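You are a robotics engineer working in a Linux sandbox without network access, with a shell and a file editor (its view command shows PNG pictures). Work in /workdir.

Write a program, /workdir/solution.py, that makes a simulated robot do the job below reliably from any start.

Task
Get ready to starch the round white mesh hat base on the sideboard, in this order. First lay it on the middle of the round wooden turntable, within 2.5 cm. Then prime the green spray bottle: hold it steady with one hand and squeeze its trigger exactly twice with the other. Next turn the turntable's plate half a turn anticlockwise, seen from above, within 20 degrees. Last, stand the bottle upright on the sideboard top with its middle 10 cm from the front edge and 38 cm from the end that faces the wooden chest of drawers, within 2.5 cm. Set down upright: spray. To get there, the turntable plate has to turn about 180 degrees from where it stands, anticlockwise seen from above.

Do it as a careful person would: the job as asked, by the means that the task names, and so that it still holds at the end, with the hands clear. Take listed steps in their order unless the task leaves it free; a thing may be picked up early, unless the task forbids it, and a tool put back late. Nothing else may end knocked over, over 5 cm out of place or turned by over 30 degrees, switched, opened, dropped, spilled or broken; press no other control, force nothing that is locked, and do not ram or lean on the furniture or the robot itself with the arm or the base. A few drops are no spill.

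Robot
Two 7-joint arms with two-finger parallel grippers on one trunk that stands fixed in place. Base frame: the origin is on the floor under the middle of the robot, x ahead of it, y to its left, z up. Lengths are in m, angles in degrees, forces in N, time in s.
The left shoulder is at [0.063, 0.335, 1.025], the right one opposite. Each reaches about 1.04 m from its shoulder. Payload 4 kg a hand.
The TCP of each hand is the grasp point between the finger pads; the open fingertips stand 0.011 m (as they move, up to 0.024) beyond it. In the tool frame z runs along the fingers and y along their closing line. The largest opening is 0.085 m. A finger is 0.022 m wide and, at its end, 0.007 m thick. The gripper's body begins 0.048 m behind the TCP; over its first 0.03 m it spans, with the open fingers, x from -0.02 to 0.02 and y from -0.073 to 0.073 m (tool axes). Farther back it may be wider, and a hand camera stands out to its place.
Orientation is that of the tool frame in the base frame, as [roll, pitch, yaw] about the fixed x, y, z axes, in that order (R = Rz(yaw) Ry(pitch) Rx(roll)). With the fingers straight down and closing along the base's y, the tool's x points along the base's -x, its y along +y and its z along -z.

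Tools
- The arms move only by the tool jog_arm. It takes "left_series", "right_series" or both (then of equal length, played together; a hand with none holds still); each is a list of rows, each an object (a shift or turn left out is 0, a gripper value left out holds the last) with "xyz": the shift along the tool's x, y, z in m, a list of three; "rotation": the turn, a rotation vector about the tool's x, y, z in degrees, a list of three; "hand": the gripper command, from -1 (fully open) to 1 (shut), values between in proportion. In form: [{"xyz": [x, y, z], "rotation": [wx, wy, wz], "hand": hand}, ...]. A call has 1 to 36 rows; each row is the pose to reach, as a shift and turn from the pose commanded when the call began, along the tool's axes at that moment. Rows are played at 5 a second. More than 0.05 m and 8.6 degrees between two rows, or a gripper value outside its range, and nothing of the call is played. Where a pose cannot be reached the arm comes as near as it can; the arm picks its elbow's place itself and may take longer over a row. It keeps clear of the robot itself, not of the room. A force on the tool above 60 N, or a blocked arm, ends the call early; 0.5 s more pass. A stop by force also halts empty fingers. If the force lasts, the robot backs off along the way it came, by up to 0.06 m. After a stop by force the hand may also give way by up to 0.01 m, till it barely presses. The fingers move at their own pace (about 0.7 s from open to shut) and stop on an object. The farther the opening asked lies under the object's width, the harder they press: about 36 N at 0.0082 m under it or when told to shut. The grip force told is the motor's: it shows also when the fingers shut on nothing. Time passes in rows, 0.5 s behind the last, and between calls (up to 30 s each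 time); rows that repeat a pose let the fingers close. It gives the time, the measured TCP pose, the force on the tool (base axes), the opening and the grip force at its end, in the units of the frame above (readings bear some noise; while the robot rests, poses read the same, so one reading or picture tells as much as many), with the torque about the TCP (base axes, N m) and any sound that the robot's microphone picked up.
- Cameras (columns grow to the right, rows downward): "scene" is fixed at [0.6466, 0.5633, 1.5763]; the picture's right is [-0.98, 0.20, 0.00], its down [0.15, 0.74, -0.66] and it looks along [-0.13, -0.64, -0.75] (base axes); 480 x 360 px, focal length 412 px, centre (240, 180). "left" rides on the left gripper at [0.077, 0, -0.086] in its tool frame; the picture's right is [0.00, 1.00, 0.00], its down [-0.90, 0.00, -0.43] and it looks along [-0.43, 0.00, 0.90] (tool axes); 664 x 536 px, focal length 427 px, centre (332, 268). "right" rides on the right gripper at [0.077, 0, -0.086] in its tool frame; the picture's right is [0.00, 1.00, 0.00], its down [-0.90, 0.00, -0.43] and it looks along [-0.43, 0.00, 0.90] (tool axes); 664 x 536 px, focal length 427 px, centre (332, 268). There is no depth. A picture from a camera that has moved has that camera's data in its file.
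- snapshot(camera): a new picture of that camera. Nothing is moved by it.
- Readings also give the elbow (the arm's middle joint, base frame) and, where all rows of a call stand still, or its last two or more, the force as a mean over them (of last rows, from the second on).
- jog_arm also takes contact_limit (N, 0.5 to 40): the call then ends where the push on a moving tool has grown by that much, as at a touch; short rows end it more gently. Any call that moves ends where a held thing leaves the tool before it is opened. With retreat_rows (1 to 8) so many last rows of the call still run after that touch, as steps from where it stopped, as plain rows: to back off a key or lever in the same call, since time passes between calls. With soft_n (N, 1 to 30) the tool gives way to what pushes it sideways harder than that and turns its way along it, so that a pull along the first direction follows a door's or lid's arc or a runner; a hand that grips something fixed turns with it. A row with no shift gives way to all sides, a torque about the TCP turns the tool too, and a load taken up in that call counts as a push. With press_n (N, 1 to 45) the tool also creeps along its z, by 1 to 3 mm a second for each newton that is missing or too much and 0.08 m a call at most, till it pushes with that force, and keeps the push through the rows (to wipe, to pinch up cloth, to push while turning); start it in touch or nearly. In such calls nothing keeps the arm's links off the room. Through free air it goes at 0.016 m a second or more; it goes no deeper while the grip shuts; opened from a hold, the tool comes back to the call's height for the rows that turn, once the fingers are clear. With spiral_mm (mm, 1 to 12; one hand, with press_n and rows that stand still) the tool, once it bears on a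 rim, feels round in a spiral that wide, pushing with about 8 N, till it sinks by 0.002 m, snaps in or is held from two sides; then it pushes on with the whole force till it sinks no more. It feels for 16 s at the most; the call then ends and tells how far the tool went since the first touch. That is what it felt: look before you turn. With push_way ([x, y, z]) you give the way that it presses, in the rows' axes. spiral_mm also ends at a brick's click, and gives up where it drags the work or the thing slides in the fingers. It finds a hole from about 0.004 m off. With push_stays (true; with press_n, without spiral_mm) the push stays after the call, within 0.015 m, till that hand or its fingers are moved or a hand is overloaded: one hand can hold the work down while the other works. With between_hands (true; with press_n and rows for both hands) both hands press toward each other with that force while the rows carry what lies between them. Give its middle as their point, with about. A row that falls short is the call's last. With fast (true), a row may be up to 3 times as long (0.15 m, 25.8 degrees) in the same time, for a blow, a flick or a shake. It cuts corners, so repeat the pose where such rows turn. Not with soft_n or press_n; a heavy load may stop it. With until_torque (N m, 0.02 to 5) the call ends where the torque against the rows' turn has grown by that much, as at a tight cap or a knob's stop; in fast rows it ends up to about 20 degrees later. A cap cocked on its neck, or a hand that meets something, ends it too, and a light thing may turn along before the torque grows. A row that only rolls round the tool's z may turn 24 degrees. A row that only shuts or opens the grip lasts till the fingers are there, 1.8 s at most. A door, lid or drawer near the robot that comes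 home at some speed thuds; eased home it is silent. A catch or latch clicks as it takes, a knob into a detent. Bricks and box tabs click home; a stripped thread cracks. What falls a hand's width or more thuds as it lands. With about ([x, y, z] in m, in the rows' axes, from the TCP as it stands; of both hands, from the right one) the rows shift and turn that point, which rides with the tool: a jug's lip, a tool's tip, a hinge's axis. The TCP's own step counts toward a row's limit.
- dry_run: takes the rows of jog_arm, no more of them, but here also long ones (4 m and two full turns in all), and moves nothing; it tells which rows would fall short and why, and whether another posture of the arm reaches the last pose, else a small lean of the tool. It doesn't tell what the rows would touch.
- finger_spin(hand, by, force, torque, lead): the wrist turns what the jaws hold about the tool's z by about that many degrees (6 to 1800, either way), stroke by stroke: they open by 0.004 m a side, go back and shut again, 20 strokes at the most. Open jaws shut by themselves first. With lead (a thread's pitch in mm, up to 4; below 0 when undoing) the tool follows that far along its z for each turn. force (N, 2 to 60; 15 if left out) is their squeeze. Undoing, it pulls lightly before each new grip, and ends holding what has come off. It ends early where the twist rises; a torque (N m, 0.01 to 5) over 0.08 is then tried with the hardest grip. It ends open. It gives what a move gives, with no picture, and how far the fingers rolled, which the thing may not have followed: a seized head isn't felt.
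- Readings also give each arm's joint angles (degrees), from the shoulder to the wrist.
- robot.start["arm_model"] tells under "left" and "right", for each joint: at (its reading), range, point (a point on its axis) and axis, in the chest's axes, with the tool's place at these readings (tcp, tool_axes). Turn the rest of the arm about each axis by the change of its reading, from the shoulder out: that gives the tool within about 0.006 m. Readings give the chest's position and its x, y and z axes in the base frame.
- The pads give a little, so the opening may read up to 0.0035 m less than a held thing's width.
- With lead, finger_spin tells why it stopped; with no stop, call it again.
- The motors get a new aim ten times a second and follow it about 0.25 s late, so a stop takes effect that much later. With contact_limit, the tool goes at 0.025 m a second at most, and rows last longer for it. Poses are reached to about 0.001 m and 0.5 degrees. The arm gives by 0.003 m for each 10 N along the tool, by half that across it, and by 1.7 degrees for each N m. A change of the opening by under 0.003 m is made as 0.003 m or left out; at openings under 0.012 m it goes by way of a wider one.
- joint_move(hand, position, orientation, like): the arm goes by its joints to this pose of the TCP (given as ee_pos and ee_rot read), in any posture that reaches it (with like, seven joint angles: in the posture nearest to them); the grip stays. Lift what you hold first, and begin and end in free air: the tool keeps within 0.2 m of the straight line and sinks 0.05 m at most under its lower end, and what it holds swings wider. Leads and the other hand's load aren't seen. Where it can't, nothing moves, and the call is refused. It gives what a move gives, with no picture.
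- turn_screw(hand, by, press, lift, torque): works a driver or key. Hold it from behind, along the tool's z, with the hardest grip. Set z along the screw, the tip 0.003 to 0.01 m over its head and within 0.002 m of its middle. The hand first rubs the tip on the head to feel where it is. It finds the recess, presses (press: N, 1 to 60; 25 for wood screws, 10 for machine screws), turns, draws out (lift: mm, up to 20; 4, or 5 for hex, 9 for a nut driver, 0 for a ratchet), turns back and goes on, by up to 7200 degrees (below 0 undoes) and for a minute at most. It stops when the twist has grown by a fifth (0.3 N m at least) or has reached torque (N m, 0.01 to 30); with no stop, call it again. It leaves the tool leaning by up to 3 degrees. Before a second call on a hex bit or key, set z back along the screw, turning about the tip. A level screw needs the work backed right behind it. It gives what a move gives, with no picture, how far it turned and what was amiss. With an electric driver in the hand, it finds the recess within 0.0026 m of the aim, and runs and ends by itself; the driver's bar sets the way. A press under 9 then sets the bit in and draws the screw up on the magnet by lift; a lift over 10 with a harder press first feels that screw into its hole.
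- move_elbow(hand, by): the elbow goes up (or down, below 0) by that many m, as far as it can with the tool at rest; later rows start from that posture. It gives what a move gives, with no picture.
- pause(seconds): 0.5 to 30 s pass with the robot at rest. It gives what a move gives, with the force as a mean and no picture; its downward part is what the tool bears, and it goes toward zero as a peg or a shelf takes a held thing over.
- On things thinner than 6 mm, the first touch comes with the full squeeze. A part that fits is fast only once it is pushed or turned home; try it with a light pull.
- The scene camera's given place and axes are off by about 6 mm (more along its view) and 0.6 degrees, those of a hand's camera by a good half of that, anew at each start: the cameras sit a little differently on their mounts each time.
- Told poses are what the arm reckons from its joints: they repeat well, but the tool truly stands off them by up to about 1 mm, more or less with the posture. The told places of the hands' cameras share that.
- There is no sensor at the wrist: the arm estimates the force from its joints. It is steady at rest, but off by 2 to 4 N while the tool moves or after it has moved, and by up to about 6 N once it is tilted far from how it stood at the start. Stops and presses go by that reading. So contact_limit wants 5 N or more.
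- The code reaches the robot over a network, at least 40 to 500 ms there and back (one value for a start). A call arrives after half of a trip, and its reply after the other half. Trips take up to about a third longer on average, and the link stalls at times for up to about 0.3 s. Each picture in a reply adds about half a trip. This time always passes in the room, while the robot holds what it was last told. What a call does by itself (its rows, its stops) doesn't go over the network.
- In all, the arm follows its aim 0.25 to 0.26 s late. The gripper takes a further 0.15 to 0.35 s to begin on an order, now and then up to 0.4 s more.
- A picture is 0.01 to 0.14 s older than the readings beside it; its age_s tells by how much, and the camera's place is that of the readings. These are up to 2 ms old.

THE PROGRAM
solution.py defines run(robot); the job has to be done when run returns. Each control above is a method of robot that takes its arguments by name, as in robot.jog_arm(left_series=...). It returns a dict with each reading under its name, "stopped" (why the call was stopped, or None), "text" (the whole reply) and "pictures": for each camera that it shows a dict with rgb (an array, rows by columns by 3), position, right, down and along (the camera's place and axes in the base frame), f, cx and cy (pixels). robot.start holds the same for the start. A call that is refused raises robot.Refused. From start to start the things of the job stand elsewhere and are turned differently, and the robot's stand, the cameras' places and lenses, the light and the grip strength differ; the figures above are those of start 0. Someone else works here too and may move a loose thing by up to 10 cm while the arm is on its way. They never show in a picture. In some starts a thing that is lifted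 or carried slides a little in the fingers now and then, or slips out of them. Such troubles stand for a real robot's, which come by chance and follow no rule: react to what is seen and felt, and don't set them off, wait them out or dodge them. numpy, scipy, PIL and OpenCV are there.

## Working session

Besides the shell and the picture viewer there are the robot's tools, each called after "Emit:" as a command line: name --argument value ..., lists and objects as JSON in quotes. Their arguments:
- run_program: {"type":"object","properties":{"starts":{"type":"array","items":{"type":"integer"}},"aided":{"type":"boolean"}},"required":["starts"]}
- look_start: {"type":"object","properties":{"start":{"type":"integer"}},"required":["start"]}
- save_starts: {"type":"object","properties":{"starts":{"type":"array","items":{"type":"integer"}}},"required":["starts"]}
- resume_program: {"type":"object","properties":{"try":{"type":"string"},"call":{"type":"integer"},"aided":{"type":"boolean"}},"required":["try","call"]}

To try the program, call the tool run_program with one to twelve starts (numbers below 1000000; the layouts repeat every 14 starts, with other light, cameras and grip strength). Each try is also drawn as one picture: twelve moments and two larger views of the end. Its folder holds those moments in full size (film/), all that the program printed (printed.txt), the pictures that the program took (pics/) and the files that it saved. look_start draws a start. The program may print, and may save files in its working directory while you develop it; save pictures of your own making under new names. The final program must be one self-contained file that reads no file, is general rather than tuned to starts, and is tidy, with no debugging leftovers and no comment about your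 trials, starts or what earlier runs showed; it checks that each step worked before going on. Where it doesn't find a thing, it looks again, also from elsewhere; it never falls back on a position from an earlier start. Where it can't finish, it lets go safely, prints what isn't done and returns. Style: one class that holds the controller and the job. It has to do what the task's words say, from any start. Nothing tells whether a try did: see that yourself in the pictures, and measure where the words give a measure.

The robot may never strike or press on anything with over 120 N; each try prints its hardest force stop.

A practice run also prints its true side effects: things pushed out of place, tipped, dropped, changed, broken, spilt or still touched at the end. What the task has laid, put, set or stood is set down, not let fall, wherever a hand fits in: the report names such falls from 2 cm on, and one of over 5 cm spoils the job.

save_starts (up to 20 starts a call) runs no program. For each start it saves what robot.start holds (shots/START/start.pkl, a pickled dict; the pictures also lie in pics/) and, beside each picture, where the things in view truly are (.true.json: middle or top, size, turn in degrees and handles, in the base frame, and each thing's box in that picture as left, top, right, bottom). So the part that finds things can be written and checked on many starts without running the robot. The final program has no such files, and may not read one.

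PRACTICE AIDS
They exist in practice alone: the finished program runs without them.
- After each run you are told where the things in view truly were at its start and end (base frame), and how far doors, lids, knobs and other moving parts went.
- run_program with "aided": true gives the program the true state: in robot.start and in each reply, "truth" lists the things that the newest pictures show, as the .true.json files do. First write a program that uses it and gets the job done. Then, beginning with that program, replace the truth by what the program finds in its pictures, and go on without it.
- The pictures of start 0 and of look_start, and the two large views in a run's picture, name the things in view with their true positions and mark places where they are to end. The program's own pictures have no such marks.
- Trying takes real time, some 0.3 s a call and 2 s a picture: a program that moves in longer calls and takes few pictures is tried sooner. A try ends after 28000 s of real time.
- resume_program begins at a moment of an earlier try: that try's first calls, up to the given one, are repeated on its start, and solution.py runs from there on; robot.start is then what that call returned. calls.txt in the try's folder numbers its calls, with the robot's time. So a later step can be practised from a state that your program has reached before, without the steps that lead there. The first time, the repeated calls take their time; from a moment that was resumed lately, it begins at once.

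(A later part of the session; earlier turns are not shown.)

```bash
cd /workdir; sed -n 420,1100p dev/core.py
```

```text
            bins = np.round(offset[band] / step).astype(int)
            across = np.exp(-2j * np.radians(yaw)) * (1 if front else -1)
            profiles = []
            for field, unhidden in zip(fields, plain):
                weight = unhidden[band] if front else field[band] != 0
                agree = np.bincount(bins, (field[band] * across).real * weight)
                profiles.append(np.maximum(agree, 0) / (np.bincount(bins, weight) + 30))
            profiles = np.array(profiles)
            profiles[:, :bins.min()] = profiles[:, [bins.min()]]
            return profiles - grey_opening(profiles, (1, 11), mode="nearest")

        def first(profiles):
            joint = np.sort(grey_dilation(profiles, (1, 7)), 0)[-2:].mean(0)
            strong = np.flatnonzero(joint > max(0.25, 0.65 * joint.max()))
            if len(strong) == 0:
                return None
            window = np.arange(strong[0], min(strong[0] + 11, len(joint)))
            return step * np.average(window, weights=(profiles[:, window] ** 4).sum(0))

        yaw = max(np.arange(-12, 13), key=lambda yaw: sum(lines(yaw, front).max(1).sum() for front in (True, False)))
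        front, end = first(lines(yaw, True)), first(lines(yaw, False))
        if front is None or end is None:
            return None
        board = np.array([*(self.plate + self.turned([-front, end], yaw)), yaw])
        chest = self.level_grid(self.outside(board, [0.2, 0.25]), 0.1, TOP, 0.01)
        wooden = max(self.sample(view, view["colours"]["wood"], chest).mean() for view in views)
        return board if wooden > 0.03 else None

    def find_cloth_edge(self, views):
        """Where along the sideboard the pressing board begins, going by the red cloth on it."""
        grid = self.level_grid(self.outside(self.board, [0.2, -0.6]), 0.3, TOP + 0.02, 0.005)
        red = np.any([self.sample(view, view["colours"]["red"], grid) > 0.5 for view in views], 0)
        cloth = cv2.morphologyEx(red.astype(np.uint8), cv2.MORPH_OPEN, np.ones((21, 21))) > 0
        return self.within(self.board, grid[cloth])[:, 1].max() + 0.045 if cloth.any() else None

    @staticmethod
    def bottle_shape():
        """The bottle as convex parts, each a colour and its corner points."""
        def rounded(*levels, power=1.0):
            turn = np.linspace(0, 2 * np.pi, 20, endpoint=False)
            c, s = (np.sign(v) * abs(v) ** power for v in (np.cos(turn), np.sin(turn)))
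            return np.vstack([np.column_stack([a * c, b * s, np.full(20, z)]) for a, b, z in levels])

        def slab(half, *outline):
            return np.array([(x, y, z) for x, z in outline for y in (-half, half)])

        return [
            ("green", rounded((0.040, 0.025, 0.004), (0.040, 0.025, 0.080), power=0.7)),
            ("green", rounded((0.040, 0.025, 0.080), (0.031, 0.020, 0.105), (0.015, 0.015, 0.135), power=0.85)),
            ("green", rounded((0.014, 0.014, 0.135), (0.014, 0.014, 0.160))),
            ("orange", rounded((0.017, 0.017, 0.160), (0.017, 0.017, 0.180))),
            ("orange", rounded((0.011, 0.011, 0.180), (0.011, 0.011, 0.190))),
            ("orange", slab(0.0065, (-0.041, 0.200), (-0.030, 0.198), (-0.0385, 0.175), (-0.0465, 0.175))),
            ("orange", slab(0.0065, (-0.0465, 0.175), (-0.0385, 0.175), (-0.036, 0.154), (-0.042, 0.153))),
            ("white", slab(0.012, (-0.041, 0.202), (-0.041, 0.223), (0.030, 0.222), (0.040, 0.190), (0.0, 0.190))),
            ("orange", slab(0.008, (-0.059, 0.206), (-0.059, 0.222), (-0.042, 0.222), (-0.042, 0.206))),
        ]

    def bottle_overlap(self, view, place):
        """How well the upright bottle at this place covers the green and the orange of a view, from 0 to 1."""
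        parts = [(colour, np.column_stack([self.outside(place, points[:, :2]), TOP + points[:, 2]]))
                 for colour, points in self.bottle_parts]
        parts.sort(key=lambda part: -np.linalg.norm(part[1].mean(0) - view["position"]))
        codes = {"green": 1, "orange": 2, "white": 0}
        drawn = np.zeros(view["shade"].shape[:2], np.uint8)
        for colour, points in parts:
            pixels = np.clip(self.project(view, points), -4000, 4000)
            cv2.fillConvexPoly(drawn, cv2.convexHull(np.int32(16 * pixels)), codes[colour], shift=4)
        overlap = 0.0
        for colour in ("green", "orange"):
            seen, expected = view["colours"][colour], drawn == codes[colour]
            both = np.count_nonzero(seen & expected)
            unseen = np.count_nonzero(expected & ~view["colours"]["dark"] & ~seen)
            overlap += 0.5 * both / (np.count_nonzero(seen) + 0.5 * unseen + 50)
        return overlap

    def find_bottle(self, views, guess=None):
        """The bottle's place (x, y, yaw) if it stands upright in the views, else None."""
        def fitted(place, size, tries):
            simplex = place + size * np.vstack([[0, 0, 0], np.diag([0.01, 0.01, 12.0])])
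            return minimize(lambda place: -sum(self.bottle_overlap(view, place) for view in views), place,
                            method="Nelder-Mead", options={"initial_simplex": simplex, "maxfev": tries})

        guesses = [guess]
        if guess is None:
            grid = self.level_grid((0.75, -0.1), 0.45, TOP, 0.005)
            votes = sum(self.sample(view, view["colours"]["green"], grid + [0, 0, z])
                        for view in views for z in np.arange(0.01, 0.13, 0.02))
            votes = cv2.GaussianBlur(votes, (0, 0), 3)
            foot = grid[np.unravel_index(votes.argmax(), votes.shape)][:2]
            guesses = [np.array([*foot, yaw]) for yaw in range(-180, 180, 45)]
        rough = min((fitted(guess, 1.5, 30) for guess in guesses), key=lambda fit: fit.fun)
        place = fitted(fitted(rough.x, 1.0, 50).x, 0.3, 50).x
        if max(self.bottle_overlap(view, place) for view in views) < (0.58 if guess is None else 0.48):
            return None
        return np.array([*place[:2], self.wrapped(place[2])])

    def find_hat(self, views, near, span):
        """The hat base's middle and the height of what it lies on, or None."""
        finds = []
        for z in (TOP, TOP + PLATE[1]):
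            found = self.find_disc(views, HAT[0], z + HAT[1], "pale", near, span, 0.3)
            if found and (np.linalg.norm(found[0] - self.plate) < PLATE[0]) == (z > TOP):
                finds.append((found[1], *found[0], z))
        return np.array(max(finds)[1:]) if finds else None

    def find_knob(self, views):
        found = self.find_disc(views, KNOB[0], TOP + KNOB[1], "wood", self.plate, PLATE[0], 0.3, 0.0008, KNOB_ORBIT)
        return self.bearing(found[0] - self.plate) if found else None

    def knob_point(self, angle):
        return np.array([*(self.plate + self.turned([KNOB_ORBIT, 0], angle)), TOP + KNOB[1]])

    def read_views(self, views):
        """Place everything from views over the whole top; tell what is missing."""
        def disc(thing, colour, least):
            found = self.find_disc(views, thing[0], TOP + thing[1], colour, np.array([0.72, 0.0]), 0.48, least)
            return found[0] if found else None

        self.plate = disc(PLATE, "wood", 0.4)
        if self.plate is None:
            return "turntable"
        if self.board is None:
            self.board = self.find_board(views)
        if self.board is None:
            return "sideboard's edges"
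        if self.cloth_edge is None:
            self.cloth_edge = self.find_cloth_edge(views)
        self.jar, self.timer = disc(JAR, "wood", 0.4), disc(TIMER, "red", 0.35)
        self.knob = self.find_knob(views)
        self.hat = self.find_hat(views, self.outside(self.board, [DEPTH / 2, -0.33]), 0.4)
        self.bottle = self.find_bottle(views)
        for name, place in (("turntable's knob", self.knob), ("hat base", self.hat), ("upright bottle", self.bottle)):
            if place is None:
                return name
        self.flip = 0 if -60 < self.bottle[2] < 120 else 180
        return None

    def survey(self):
        """Look over the top with both hands, and from further places while something is missing."""
        self.go_home(*HANDS)
        views = [self.photo(hand) for hand in HANDS]
        for outlook in OUTLOOKS:
            self.travel(outlook, {})
            views += [self.photo(hand) for hand in HANDS]
            missing = self.read_views(views)
            if missing is None and self.jar is not None and self.timer is not None:
                break
        self.go_home(*HANDS)
        if missing:
            raise RuntimeError(f"the {missing} could not be found")

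    # ------------------------------------------------------------------ hat base

    def pinch(self, place, z, radius, pitch):
        """Both hands' poses, with their shut fingers on either side of a place (x, y, turn of the pair)."""
        return {hand: self.pose_at((*self.outside(place, [0, side * radius]), z + PINCH_HEIGHT),
                                   self.turned([pitch, -side * PINCH_LEAN], place[2]),
                                   place[2] - 90 * side, PINCH_CORNER)
                for hand, side in HANDS.items()}

    def best_pinch(self, middle, z, pitch):
        """How crowded it is for both hands to come down round a middle, and the place with the best turn."""
        skip = ("hat", "plate") if z > TOP else ("hat",)

        def cost(place):
            room = [self.hand_room(hand, [self.shifted(pose, up) for up in np.arange(0, 0.09, 0.02)], 0, skip)
                    for hand, pose in self.pinch(place, z, PINCH_CLEAR, pitch).items()]
            return self.crowding(room) + 0.15 * (place[2] / 60) ** 2

        place = min((np.array([*middle, turn]) for turn in range(-60, 61, 10)), key=cost)
        return cost(place), place

    def plan_pinch(self):
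        """How crowded the pinch is, its place, the hands' forward lean, and the place of the release."""
        plans = []
        for pitch in PINCH_PITCHES:
            (pick_cost, pick), (drop_cost, drop) = (self.best_pinch(self.hat[:2], self.hat[2], pitch),
                                                    self.best_pinch(self.plate, TOP + PLATE[1], pitch))
            plans.append((pick_cost + drop_cost + (pitch / 45) ** 2, max(pick_cost, drop_cost), pick, pitch, drop))
        return min(plans, key=lambda plan: plan[0])[1:]

    def plan_hat_way(self, pick, pitch, drop):
        """The way to the plate and the height at which to go it: as low as the things allow."""
        rim = np.array([self.turned([0.052, 0], angle) for angle in range(0, 360, 20)])
        plans = []
        for (bend, way), z in itertools.product(self.ways(pick, drop, 0.012), TOP + np.array(HAT_LIFTS)):
            poses = [self.pinch(place, z, PINCH_TIGHT, pitch) for place in way[::2]]
            room = [self.hand_room(hand, [pair[hand] for pair in poses], 0, ("hat", "plate")) for hand in HANDS]
            wall = np.insert(way[::2, None, :2] + rim, 2, z + 0.012, axis=2)
            room.append(self.clearance(wall, 0.012, ("hat", "plate")))
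            plans.append((self.crowding(room) + 2 * bend + 12 * (z - TOP), way, z))
        return min(plans, key=lambda plan: plan[0])[1:]

    def push_poses(self, shift, pitch, spin):
        """The right hand's poses from behind the hat base until its shut fingers have pushed it by the shift."""
        way = shift / np.linalg.norm(shift)
        touch = HAT[0] + 0.010 + 0.017 * max(0.0, -way[0]) * np.tan(np.radians(pitch))
        spots = np.linspace(self.hat[:2] - (touch + 0.010) * way, self.hat[:2] + shift - touch * way, 5)
        return [self.pose_at((*spot, TOP + 0.014), (pitch, 0), spin, (0, 0, 0.024)) for spot in spots]

    def plan_push(self):
        """How crowded it is to push the hat base aside and to pinch it there, and the poses of that push."""
        def cost(poses):
            ends = [self.shifted(pose, up) for pose in (poses[0], poses[-1]) for up in np.arange(0.02, 0.13, 0.02)]
            return self.crowding(self.hand_room("right", poses + ends, 0, ("hat",)))

        plans = [(np.inf, None)]
        for length, angle in itertools.product((0.03, 0.06), range(0, 360, 20)):
            shift = self.turned([length, 0], angle)
            middles = np.linspace([*self.hat[:2], TOP], [*(self.hat[:2] + shift), TOP], 4)[1:, None]
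            if self.within(self.board, middles[-1, 0])[0] < 0.055 or \
                    self.clearance(middles, HAT[0], ("hat",)).min() < 0.004:
                continue
            poses = min((self.push_poses(shift, pitch, spin)
                         for pitch in (10, 22, 34) for spin in range(-90, 136, 45)), key=cost)
            pinch = min(self.best_pinch(self.hat[:2] + shift, TOP, pitch)[0] for pitch in PINCH_PITCHES)
            plans.append((cost(poses) + pinch + length, poses))
        return min(plans, key=lambda plan: plan[0])

    def push_hat(self, poses):
        if (self.travel({"left": OUTLOOKS[1]["left"], "right": self.shifted(poses[0], up=0.05)}, {"right": 0.0})
                and self.move({"right": poses[0]}, step=0.005, contact_limit=TOUCH)):
            self.move({"right": poses[-1]}, step=0.005, contact_limit=TOUCH)
            self.move({"right": self.aim["right"] + 0.15 * (poses[0] - self.aim["right"])})

    def look_at_hat(self, span):
        """Place the hat base from where the hands are; tell how far that is from its last place."""
        found = self.find_hat([self.photo(hand) for hand in HANDS], self.hat, span)
        if found is None:
            return np.inf
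        shift, self.hat = np.linalg.norm(found - self.hat), found
        return shift

    def reach_hat(self, pick, pitch):
        """Bring the fingers down beside the hat base, looking on the way; tell whether it lies between them."""
        def around(up):
            return self.pinch(np.array([*self.hat[:2], pick[2]]), self.hat[2] + up, PINCH_CLEAR, pitch)

        if not (self.travel(around(0.09), dict.fromkeys(HANDS, 0.0))
                and self.look_at_hat(0.13) < 0.015 and self.move(around(0.06))):
            return False
        for up in (0.022, 0.0):
            if not (self.move(around(up), step=0.005, contact_limit=TOUCH) and self.look_at_hat(0.05) < 0.008):
                return False
        return self.move(around(0.0))

    def mesh_area(self):
        """How much of the hands' pictures the hat base's mesh fills."""
        area = 0
        for hand in HANDS:
            grey = self.photo(hand)["shade"][:330].mean(2)
            grain = cv2.GaussianBlur(abs(grey - cv2.GaussianBlur(grey, (0, 0), 4)), (0, 0), 8)
            area += np.count_nonzero(grain > 0.04)
        return area

    def carry_hat(self, pick, pitch, drop):
        """Pinch the hat base and lay it on the plate's middle; if it does not come along, let it lie."""
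        way, carry_z = self.plan_hat_way(pick, pitch, drop)
        place, z = pick, self.hat[2]
        self.move(self.pinch(pick, z, PINCH_TIGHT, pitch), step=0.003)
        area = self.mesh_area()
< truncated lines 263-269 >
...)
        self.move(self.pinch(place, z + 0.001, PINCH_CLEAR, pitch), step=0.003)
        self.move(self.pinch(place, z + 0.06, PINCH_CLEAR, pitch), step=0.02)

    def hat_offset(self):
        return np.linalg.norm(self.hat[:2] - self.plate) if self.hat[2] > TOP else np.inf

    def lay_hat(self):
        for _ in range(ATTEMPTS):
            cost, pick, pitch, drop = self.plan_pinch()
            push_cost, push = self.plan_push() if cost > 0.5 and self.hat[2] == TOP else (np.inf, None)
            if push_cost < min(cost - 0.1, 1.0):
                self.push_hat(push)
            elif cost > 1.2:
                raise RuntimeError("there is no room for both hands at the hat base")
            elif self.reach_hat(pick, pitch):
                self.carry_hat(np.array([*self.hat[:2], pick[2]]), pitch, drop)
            self.survey()
            if self.hat_offset() < 0.014:
                return
        raise RuntimeError("the hat base did not come to lie on the plate's middle")

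    # -------------------------------------------------------------------- bottle

    def head_pose(self, place, lean, up=0.0):
        """The right hand's pose on the head of the bottle that stands at a place."""
        heading = self.wrapped(place[2] + self.flip)
        return np.array([*place[:2], TOP + HEAD_HEIGHT + up, *self.turned([lean, 0], heading), heading])

    def head_cost(self, place, lean):
        """How crowded it is for the open right hand to come down on the bottle's head."""
        poses = [self.head_pose(place, lean, up) for up in np.linspace(0, HEAD_ABOVE, 4)]
        return self.crowding(self.hand_room("right", poses, HEAD_OPEN, ("bottle",)))

    def plan_lean(self, goal):
        def cost(lean):
            return self.head_cost(self.bottle, lean) + self.head_cost(goal, lean) + ((lean - HEAD_LEAN) / 40) ** 2

        lean = min(range(22, 63, 8), key=cost)
        if cost(lean) > 1.5:
            raise RuntimeError("there is no room for the hand at the bottle")
        return lean

    def plan_bottle_way(self, goal):
        body = np.array([(x, 0, z, radius) for x, radius in ((-0.015, 0.026), (0.015, 0.026))
                         for z in (0.03, 0.06, 0.09)] + [(0, 0, 0.14, 0.02), (-0.04, 0, 0.18, 0.018)])
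        end = np.array([*goal[:2], self.bottle[2] + self.wrapped(goal[2] - self.bottle[2])])
        plans = []
        for bend, way in self.ways(self.bottle, end, 0.008):
            balls = np.array([np.column_stack([self.outside(place, body[:, :2]), TOP + body[:, 2]]) for place in way])
            poses = [self.head_pose(place, self.lean, BOTTLE_LIFT) for place in way]
            room = [self.clearance(balls, body[:, 3], ("bottle",)),
                    self.hand_room("right", poses, HEAD_GAPS[1], ("bottle",)),
                    self.within(self.board, way)[:, 0] - 0.04]
            plans.append((self.crowding(room) + 2 * bend, way))
        return min(plans, key=lambda plan: plan[0])[1]

    def bottle_shift(self, place):
        """How far a place lies from the bottle's known one, its turn counted in."""
        if place is None:
            return np.inf
        return np.linalg.norm(place[:2] - self.bottle[:2]) + 0.0004 * abs(self.wrapped(place[2] - self.bottle[2]))

    def bottle_stayed(self, view):
        """Tell whether the resting left hand still sees the bottle's green as in its earlier view."""
        before, now = view["colours"]["green"], self.photo("left")["colours"]["green"]
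        return np.count_nonzero(before ^ now) < 0.16 * np.count_nonzero(before) + 50

    def holds_bottle(self):
        return HEAD_GAPS[0] < self.gap("right") < HEAD_GAPS[1] and self.reading["right_gripper_force"] > 10

    def take_bottle(self, goal):
        """Grip the bottle's head with the right hand while the left one watches; tell whether it is held."""
        def at_head(up, back=0.0):
            return {"right": self.shifted(self.head_pose(self.bottle, self.lean, up), back=back)}

        self.lean = self.plan_lean(goal)
        if not self.travel({"left": WATCH, **at_head(0.0, 0.13)}, {"left": OPEN, "right": HEAD_OPEN}):
            return False
        self.settle("left", WATCH, WATCH_JOINTS)
        views = [self.photo(hand) for hand in HANDS]
        seen = self.find_bottle(views, self.bottle)
        if self.bottle_shift(seen) > 0.02:
            return False
        self.bottle = seen
        if not (self.move(at_head(HEAD_ABOVE), step=0.02) and self.bottle_stayed(views[0])
                and self.move(at_head(0.0), step=0.005, contact_limit=TOUCH) and self.bottle_stayed(views[0])):
            return False
        self.play({"right": [self.aim["right"]] * 5}, {"right": [0.036, 0.036, 0.0, 0.0, 0.0]})
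        if self.holds_bottle():
            return True
        self.leave_bottle()
        return False

    def set_bottle_down(self):
        """Lower the bottle until it stands; tell whether it has kept its seat in the fingers."""
        x, y, *_, heading = self.aim["right"]
        self.bottle = np.array([x, y, self.wrapped(heading - self.flip)])
        if self.holds_bottle():
            self.move({"right": self.head_pose(self.bottle, self.lean)}, step=0.002, contact_limit=TOUCH)
        return self.holds_bottle() and self.aim["right"][2] < TOP + HEAD_HEIGHT + 0.003

    def carry_bottle(self, goal):
        """Carry the held bottle just over the top and stand it at the goal; tell whether it is held there."""
        way = self.plan_bottle_way(goal)
        self.move({"right": self.head_pose(self.bottle, self.lean, BOTTLE_LIFT)}, step=0.004)
        arrived = self.holds_bottle() and self.play(
            {"right": [self.head_pose(place, self.lean, BOTTLE_LIFT) for place in way[1:]]})
        return self.set_bottle_down() and arrived

    def leave_bottle(self):
        if self.holds_bottle():
            self.play({"right": [self.aim["right"]] * 3}, {"right": 0.032})
        self.set_gap("right", HEAD_OPEN)
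        self.move({"right": self.shifted(self.aim["right"], up=HEAD_ABOVE)}, step=0.012)

    def bottle_goal(self):
        """Where the bottle's axis stands when its middle is at the place asked for."""
        yaw = self.board[2] + self.flip
        return np.array([*(self.outside(self.board, BOTTLE_PLACE) - self.turned([BOTTLE_MIDDLE, 0], yaw)), yaw])

    def stand_bottle(self):
        for _ in range(ATTEMPTS):
            goal = self.bottle_goal()
            if self.holds_bottle() or self.take_bottle(goal):
                self.carry_bottle(goal)
                self.leave_bottle()
            self.survey()
            if np.linalg.norm(self.bottle[:2] - goal[:2]) < 0.010:
                return
        raise RuntimeError("the bottle did not come to stand at its place")

    # ------------------------------------------------------------------- trigger

    def trigger_pose(self, place, gap=TRIGGER_FREE_GAP, aside=0.0, up=0.0):
        """The left hand's pose from the bottle's side, one finger behind the collar and one before the trigger."""
        heading = self.wrapped(place[2] + self.flip) - 90
        point = self.outside(place, [COLLAR_BACK - gap / 2, 0]) - self.turned([aside, 0], heading)
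        return np.array([*point, TOP + TRIGGER_HEIGHT + up, *self.turned([85, 0], heading), heading])

    def plan_priming(self):
        """A place with room for both hands and for turning the plate, near the bottle's last one but not on it."""
        def cost(place):
            spot, heading = self.within(self.board, place), self.wrapped(place[2] + self.flip)
            if np.linalg.norm(spot - BOTTLE_PLACE) < 0.045 or not 5 < heading < 35:
                return np.inf
            poses = [self.trigger_pose(place, aside=aside, up=max(0, 2 * aside - 0.2))
                     for aside in np.arange(0, 0.15, 0.02)]
            foot = np.array([[[*self.outside(place, [x, 0]), TOP + 0.02] for x in (-0.015, 0.015)]])
            room = [*self.hand_room("left", poses, OPEN, ("bottle",)), *self.clearance(foot, 0.035, ("bottle",)),
                    np.linalg.norm(place[:2] - self.plate) - 0.235]
            return (self.crowding(room) + self.head_cost(place, HEAD_LEAN)
                    + 2 * np.linalg.norm(spot - [0.11, -0.435]) + 0.004 * heading)

        best = min((np.array([*self.outside(self.board, spot), heading - self.flip])
                    for spot in itertools.product(np.arange(0.08, 0.24, 0.03), np.arange(-0.555, -0.3, 0.03))
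                    for heading in (16, 28)), key=cost)
        return self.bottle if cost(self.bottle) < cost(best) + 0.2 else best

    def reach_trigger(self):
        """Bring the open left hand round the trigger and the collar; give the bottle's place, or None."""
        if not (self.travel({"left": self.trigger_pose(self.bottle, aside=0.14, up=0.08)}, {"left": OPEN})
                and self.move({"left": self.trigger_pose(self.bottle, aside=0.10)})):
            return None
        place = self.find_bottle([self.photo("left")], self.bottle)
        if self.bottle_shift(place) > 0.015:
            return None
        place[2] = self.bottle[2]
        there = (self.move({"left": self.trigger_pose(place, aside=0.045)})
                 and self.move({"left": self.trigger_pose(place)}, step=0.005, contact_limit=TOUCH))
        return place if there else None

    def squeeze(self, place):
        """Draw the trigger in one stroke and let it back; tell whether it clicked or was felt to go home."""
        drawn = self.trigger_pose(place, TRIGGER_HOME_GAP)
        self.play({"left": [drawn] * 6}, {"left": TRIGGER_HOME_GAP - 0.006})
        worked = "click" in (self.reading.get("heard") or "") or abs(self.gap("left") - TRIGGER_HOME_GAP) < 0.0035
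        self.play({"left": [drawn] * 4 + [self.trigger_pose(place)] * 2}, {"left": OPEN})
        return worked

    def work_trigger(self):
        place = self.reach_trigger()
        while place is not None and self.squeezes < 2 and self.holds_bottle() and self.squeeze(place):
            self.squeezes += 1
        self.move({"left": self.shifted(self.aim["left"], back=0.08)}, step=0.02)

    def prime_bottle(self):
        """Squeeze twice; the right hand goes on holding the bottle."""
        for _ in range(ATTEMPTS):
            spot = self.plan_priming()
            if self.take_bottle(spot):
                if self.bottle_shift(spot) < 0.012 or self.carry_bottle(spot):
                    self.work_trigger()
                if self.squeezes == 2:
                    return
                self.leave_bottle()
            self.survey()
        raise RuntimeError(f"the trigger was squeezed {self.squeezes} times")

    # --------------------------------------------------------------------- plate

    def knob_path(self, by, camera, pitch):
        """The left hand's poses round the orbit; it turns less than the plate, which spares the wrist."""
        shares = np.linspace(0, 1, int(abs(by) / 5) + 4)
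        shares = (shares + (1 - np.cos(np.pi * shares)) / 2) / 2
        return [self.pose_at(self.knob_point(self.knob + by * share), (pitch, 0),
                             self.knob + camera + by * (0.14 + 0.72 * share), (0, 0, 0.012)) for share in shares]

    def plan_turn(self, by):
        def cost(plan):
            path = self.knob_path(by, *plan)
            if not all(-140 < pose[5] < 170 for pose in path):
                return np.inf
            ends = [self.shifted(pose, up) for pose in (path[0], path[-1]) for up in np.arange(0, 0.11, 0.02)]
            room = [*self.hand_room("left", path, KNOB_CAGE, ("knob", "plate")),
                    *self.hand_room("left", ends, KNOB_OPEN, ("knob", "plate"))]
            return self.crowding(room) + 0.005 * plan[1] + 0.2 * (plan[0] % 360 == 0)

        plan = min(itertools.product((-360, -180, 0, 180), (15, 25, 35)), key=cost)
        if cost(plan) > 1.6:
            raise RuntimeError("there is no room to lead the knob round")
        return plan

    def look_at_knob(self):
        """Place the plate and its knob from where the left hand is; tell whether they were seen."""
        views = [self.photo("left")]
        found = self.find_disc(views, PLATE[0], TOP + PLATE[1], "wood", self.plate, 0.13, 0.2)
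        if found is None:
            return False
        self.plate = found[0]
        knob = self.find_knob(views)
        if knob is not None:
            self.knob = knob
        return knob is not None

    def lead_knob(self, by):
        """Cage the knob loosely between the left fingers and lead it round."""
        path = self.knob_path(by, *self.plan_turn(by))
        if (self.travel({"left": self.shifted(path[0], up=0.06)}, {"left": KNOB_OPEN})
                and self.move({"left": path[0]}, step=0.005, contact_limit=TOUCH)):
            self.set_gap("left", KNOB_CAGE)
            self.play({"left": path[1:]})
            self.set_gap("left", KNOB_OPEN)
        self.move({"left": self.shifted(self.aim["left"], up=0.08)}, step=0.02)

    def turn_left(self):
        """How far the plate has still to turn, anticlockwise."""
        return self.wrapped(self.knob_goal - self.knob - 90) + 90

    def turn_plate(self):
        for attempt in range(ATTEMPTS):
            self.go_home("left")
            spot = self.plate + self.turned([0.04 * (attempt > 1), 0], 100 * attempt) - [0.06, 0]
            if self.travel({"left": (*spot, 1.12, 32, 0, 0)}, {"left": OPEN}) and self.look_at_knob():
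                if self.knob_goal is None:
                    self.knob_goal = self.knob + 180
                if abs(self.turn_left()) < 8:
                    return
                self.lead_knob(self.turn_left())
        raise RuntimeError("the plate did not go half a turn")

    # ----------------------------------------------------------------------- job

    def check_earlier_steps(self):
        if self.hat_offset() > 0.025:
            raise RuntimeError("the hat base has left the plate's middle")
        if abs(self.turn_left()) > 20:
            raise RuntimeError("the plate has not stayed half a turn round")

    def let_go(self):
        if self.holds_bottle():
            self.set_bottle_down()
            self.leave_bottle()
        self.go_home(*HANDS)

    def run(self):
        steps = [("finding the things", self.survey),
                 ("laying the hat base on the turntable", self.lay_hat),
                 ("priming the bottle", self.prime_bottle),
                 ("turning the plate", self.turn_plate),
                 ("standing the bottle at its place", self.stand_bottle),
                 ("leaving everything as asked", self.check_earlier_steps)]
        try:
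            while steps:
                steps[0][1]()
                steps.pop(0)
            print("The job is done.")
        except (RuntimeError, self.robot.Refused) as trouble:
            self.let_go()
            print(f"Stopped: {trouble}. Not done: {'; '.join(name for name, _ in steps)}.")


def run(robot):
    HatStarching(robot).run()
```

```bash
cd /workdir; sed -n 676,695p dev/core.py; cat dev/tail.py; cat dev/sm.py; cat dev/core.py dev/tail.py > solution.py
```

```text
    def carry_hat(self, pick, pitch, drop):
        """Pinch the hat base and lay it on the plate's middle; if it does not come along, let it lie."""
        way, carry_z = self.plan_hat_way(pick, pitch, drop)
        place, z = pick, self.hat[2]
        self.move(self.pinch(pick, z, PINCH_TIGHT, pitch), step=0.003)
        area = self.mesh_area()
        if self.move(self.pinch(pick, carry_z, PINCH_TIGHT, pitch), step=0.01) and self.mesh_area() > 0.85 * area:
            poses = [self.pinch(place, carry_z, PINCH_TIGHT, pitch) for place in way[1:]]
            if self.play({hand: [pair[hand] for pair in poses] for hand in HANDS}):
                place, z = drop, TOP + PLATE[1]
            else:
                self.move(self.pinch(pick, carry_z, PINCH_TIGHT, pitch), step=0.012)
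        self.move(self.pinch(place, z + 0.001, PINCH_TIGHT, pitch), step=0.004, contact_limit=TOUCH)
        self.move(self.pinch(place, z + 0.001, PINCH_CLEAR, pitch), step=0.003)
        self.move(self.pinch(place, z + 0.06, PINCH_CLEAR, pitch), step=0.02)

    def hat_offset(self):
        return np.linalg.norm(self.hat[:2] - self.plate) if self.hat[2] > TOP else np.inf

    def lay_hat(self):


# ---- dev logging
import functools, pickle, time as _time
_LOG = []
def _log(*a): _LOG.append(' '.join(map(str, a)))
class _Spy:
    def __init__(s, robot):
        s.r = robot; s.start = robot.start; s.Refused = robot.Refused; s.T = {t['name']: t for t in robot.start.get('truth', [])}; s.n = 0; s.t = 0; s.pics = []
    def __getattr__(s, name):
        def call(**kw):
            out = getattr(s.r, name)(**kw); s.n += 1; s.t = out.get('time', s.t)
            s.T.update({t['name']: t for t in out.get('truth', [])})
            ex = {k: v for k, v in out.items() if k not in s.start and 'allow' not in k and 'mean force' not in k and k != 'taken'}
            if out.get('stopped') or ex: _log('      !! call', s.n, name, out.get('stopped'), ex)
            if name == 'snapshot':
                s.pics.append((s.n, kw['camera'], dict(s.T)))
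                tr = {t['name']: t for t in out.get('truth', [])}
                txt = ' '.join('%s%s y%s t%s' % (k[0].upper() if k != 'turntable' else 'P', tr[k].get('centre') or tr[k].get('top'), tr[k].get('yaw'), tr[k].get('tilt')) for k in ('buckram hat base', 'starch spray', 'turntable') if k in tr)
                _log('      pic call', s.n, kw['camera'], txt, [tr[k].get('now') for k in ('spray starch bottle trigger', 'turntable plate') if k in tr])
            return out
        return call
def _fmt(v):
    if isinstance(v, dict): return '{%s}' % ','.join(map(str, v)) if 'rgb' not in v else 'view'
    if isinstance(v, (list, tuple)): return '(%s)' % ' '.join(_fmt(x) for x in v)
    if isinstance(v, np.ndarray): return str(np.round(v, 3).tolist()) if v.size < 8 else 'arr%s' % (v.shape,)
    if isinstance(v, (float, np.floating)): return '%.4g' % v
    return str(v)
def _logged(name):
    f = getattr(HatStarching, name)
    @functools.wraps(f)
    def g(self, *a, **k):
        out = f(self, *a, **k)
        r = self.reading
        extra = ''
        if name in ('play',):
            if out and not VERBOSE: return out
            extra = ' '.join('%s %s F%s g%.4f/%.0f q%s' % (h[0], r[h + '_ee_pos'], r[h + '_wrist_force'], r[h + '_finger_gap'], r[h + '_gripper_force'], np.round(r[h + '_joint angles']).astype(int).tolist()) for h in a[0])
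        if name == 'read_views': extra = ' '.join('%s=%s' % (n, _fmt(getattr(self, n))) for n in ('board', 'plate', 'knob', 'hat', 'bottle', 'jar', 'timer', 'cloth_edge'))
        if name == 'find_bottle' and out is not None: extra = _fmt([self.bottle_overlap(v, out) for v in a[0]])
        if name == 'find_disc': extra = 'r=%.3f z=%.3f' % (a[1], a[2])
        _log('[%d %.0fs] %s -> %s %s' % (self.robot.n, self.robot.t, name, _fmt(out), extra))
        return out
    setattr(HatStarching, name, g)
VERBOSE = 1
for _n in [n for n in dir(HatStarching) if n.startswith(('plan_', 'look_at', 'find_', 'reach_', 'carry_', 'take_', 'lead_', 'lay_', 'prime_', 'turn_p', 'stand_'))] + ['play', 'read_views', 'squeeze', 'mesh_area', 'bottle_stayed', 'set_bottle_down', 'go_home', 'push_hat', 'settle']:
    _logged(_n)
def run(robot):
    spy = _Spy(robot)
    try:
        HatStarching(spy).run()
    finally:
        open('log.txt', 'w').write('\n'.join(_LOG) + '\n')
        pickle.dump(spy.pics, open('truth.pkl', 'wb'))
import sys,re,pickle,numpy as np,ast
LIM=np.array([175,126,175,145,175,117,175])
for run in sys.argv[1:]:
    L=open(run+'/log.txt').read().split('\n'); T=pickle.load(open(run+'/truth.pkl','rb'))
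    name=run.split('/')[-1]; out=name
    if T and T[-1][2]:
        t=T[-1][2]; P=np.array(t['turntable']['top'][:2]); P0=np.array(T[0][2].get('turntable',t['turntable'])['top'][:2])
        out+=' hat %d plate %s bottle %s tilt %s'%(1000*np.linalg.norm(t['buckram hat base']['centre'][:2]-P),t['turntable plate']['now'],np.round(1000*(t['starch spray']['centre'][:2]-P0+[.07,.22])).astype(int),t['starch spray']['tilt'])
        if np.linalg.norm(P-P0)>.002: out+=' PLATE MOVED %s'%np.round(P-P0,3)
    out+=' clicks %s'%[m for l in L for m in re.findall(r"'heard': '([^']*)'",l)]
    q={'l':[],'r':[]}; F=0
    for l in L:
        for h,f,qq in re.findall(r'([lr]) \[[^\]]*\] F(\[[^\]]*\]) g[\d./-]+ q(\[[^\]]*\])',l):
            q[h].append(ast.literal_eval(qq)); F=max(F,np.linalg.norm(ast.literal_eval(f)))
    for h in 'lr':
        m=(LIM-np.abs(q[h])).min(0); out+=' %s:q%d/%d'%(h,m.argmin()+1,m.min())
    out+=' F%.0f'%F
    ev=[]
    for l in L:
        m=re.match(r'\[(\d+) \d+s\] (\w+) -> (\S+)',l)
        if m and m[2] in('reach_hat','take_bottle','carry_bottle','squeeze','look_at_knob','bottle_stayed','play') and m[3]=='False': ev.append(m[1]+':'+m[2])
        if m and m[2] in('reach_trigger','find_bottle','find_hat') and m[3]=='None': ev.append(m[1]+':'+m[2])
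        if m and m[2]=='read_views' and m[3]!='None': ev.append(m[1]+':miss '+m[3])
    cnt=lambda n:sum(1 for l in L if re.match(r'\[\d+ \d+s\] %s ->'%n,l))
    a=[int(l.split('-> ')[1]) for l in L if 'mesh_area ->' in l]
    out+=' n(hat %d take %d carry %d knob %d views %d) mesh %s'%(cnt('carry_hat'),cnt('take_bottle'),cnt('carry_bottle'),cnt('lead_knob'),cnt('read_views'),['%.2f'%(y/x) for x,y in zip(a[::2],a[1::2])])
    print(out,ev)
```

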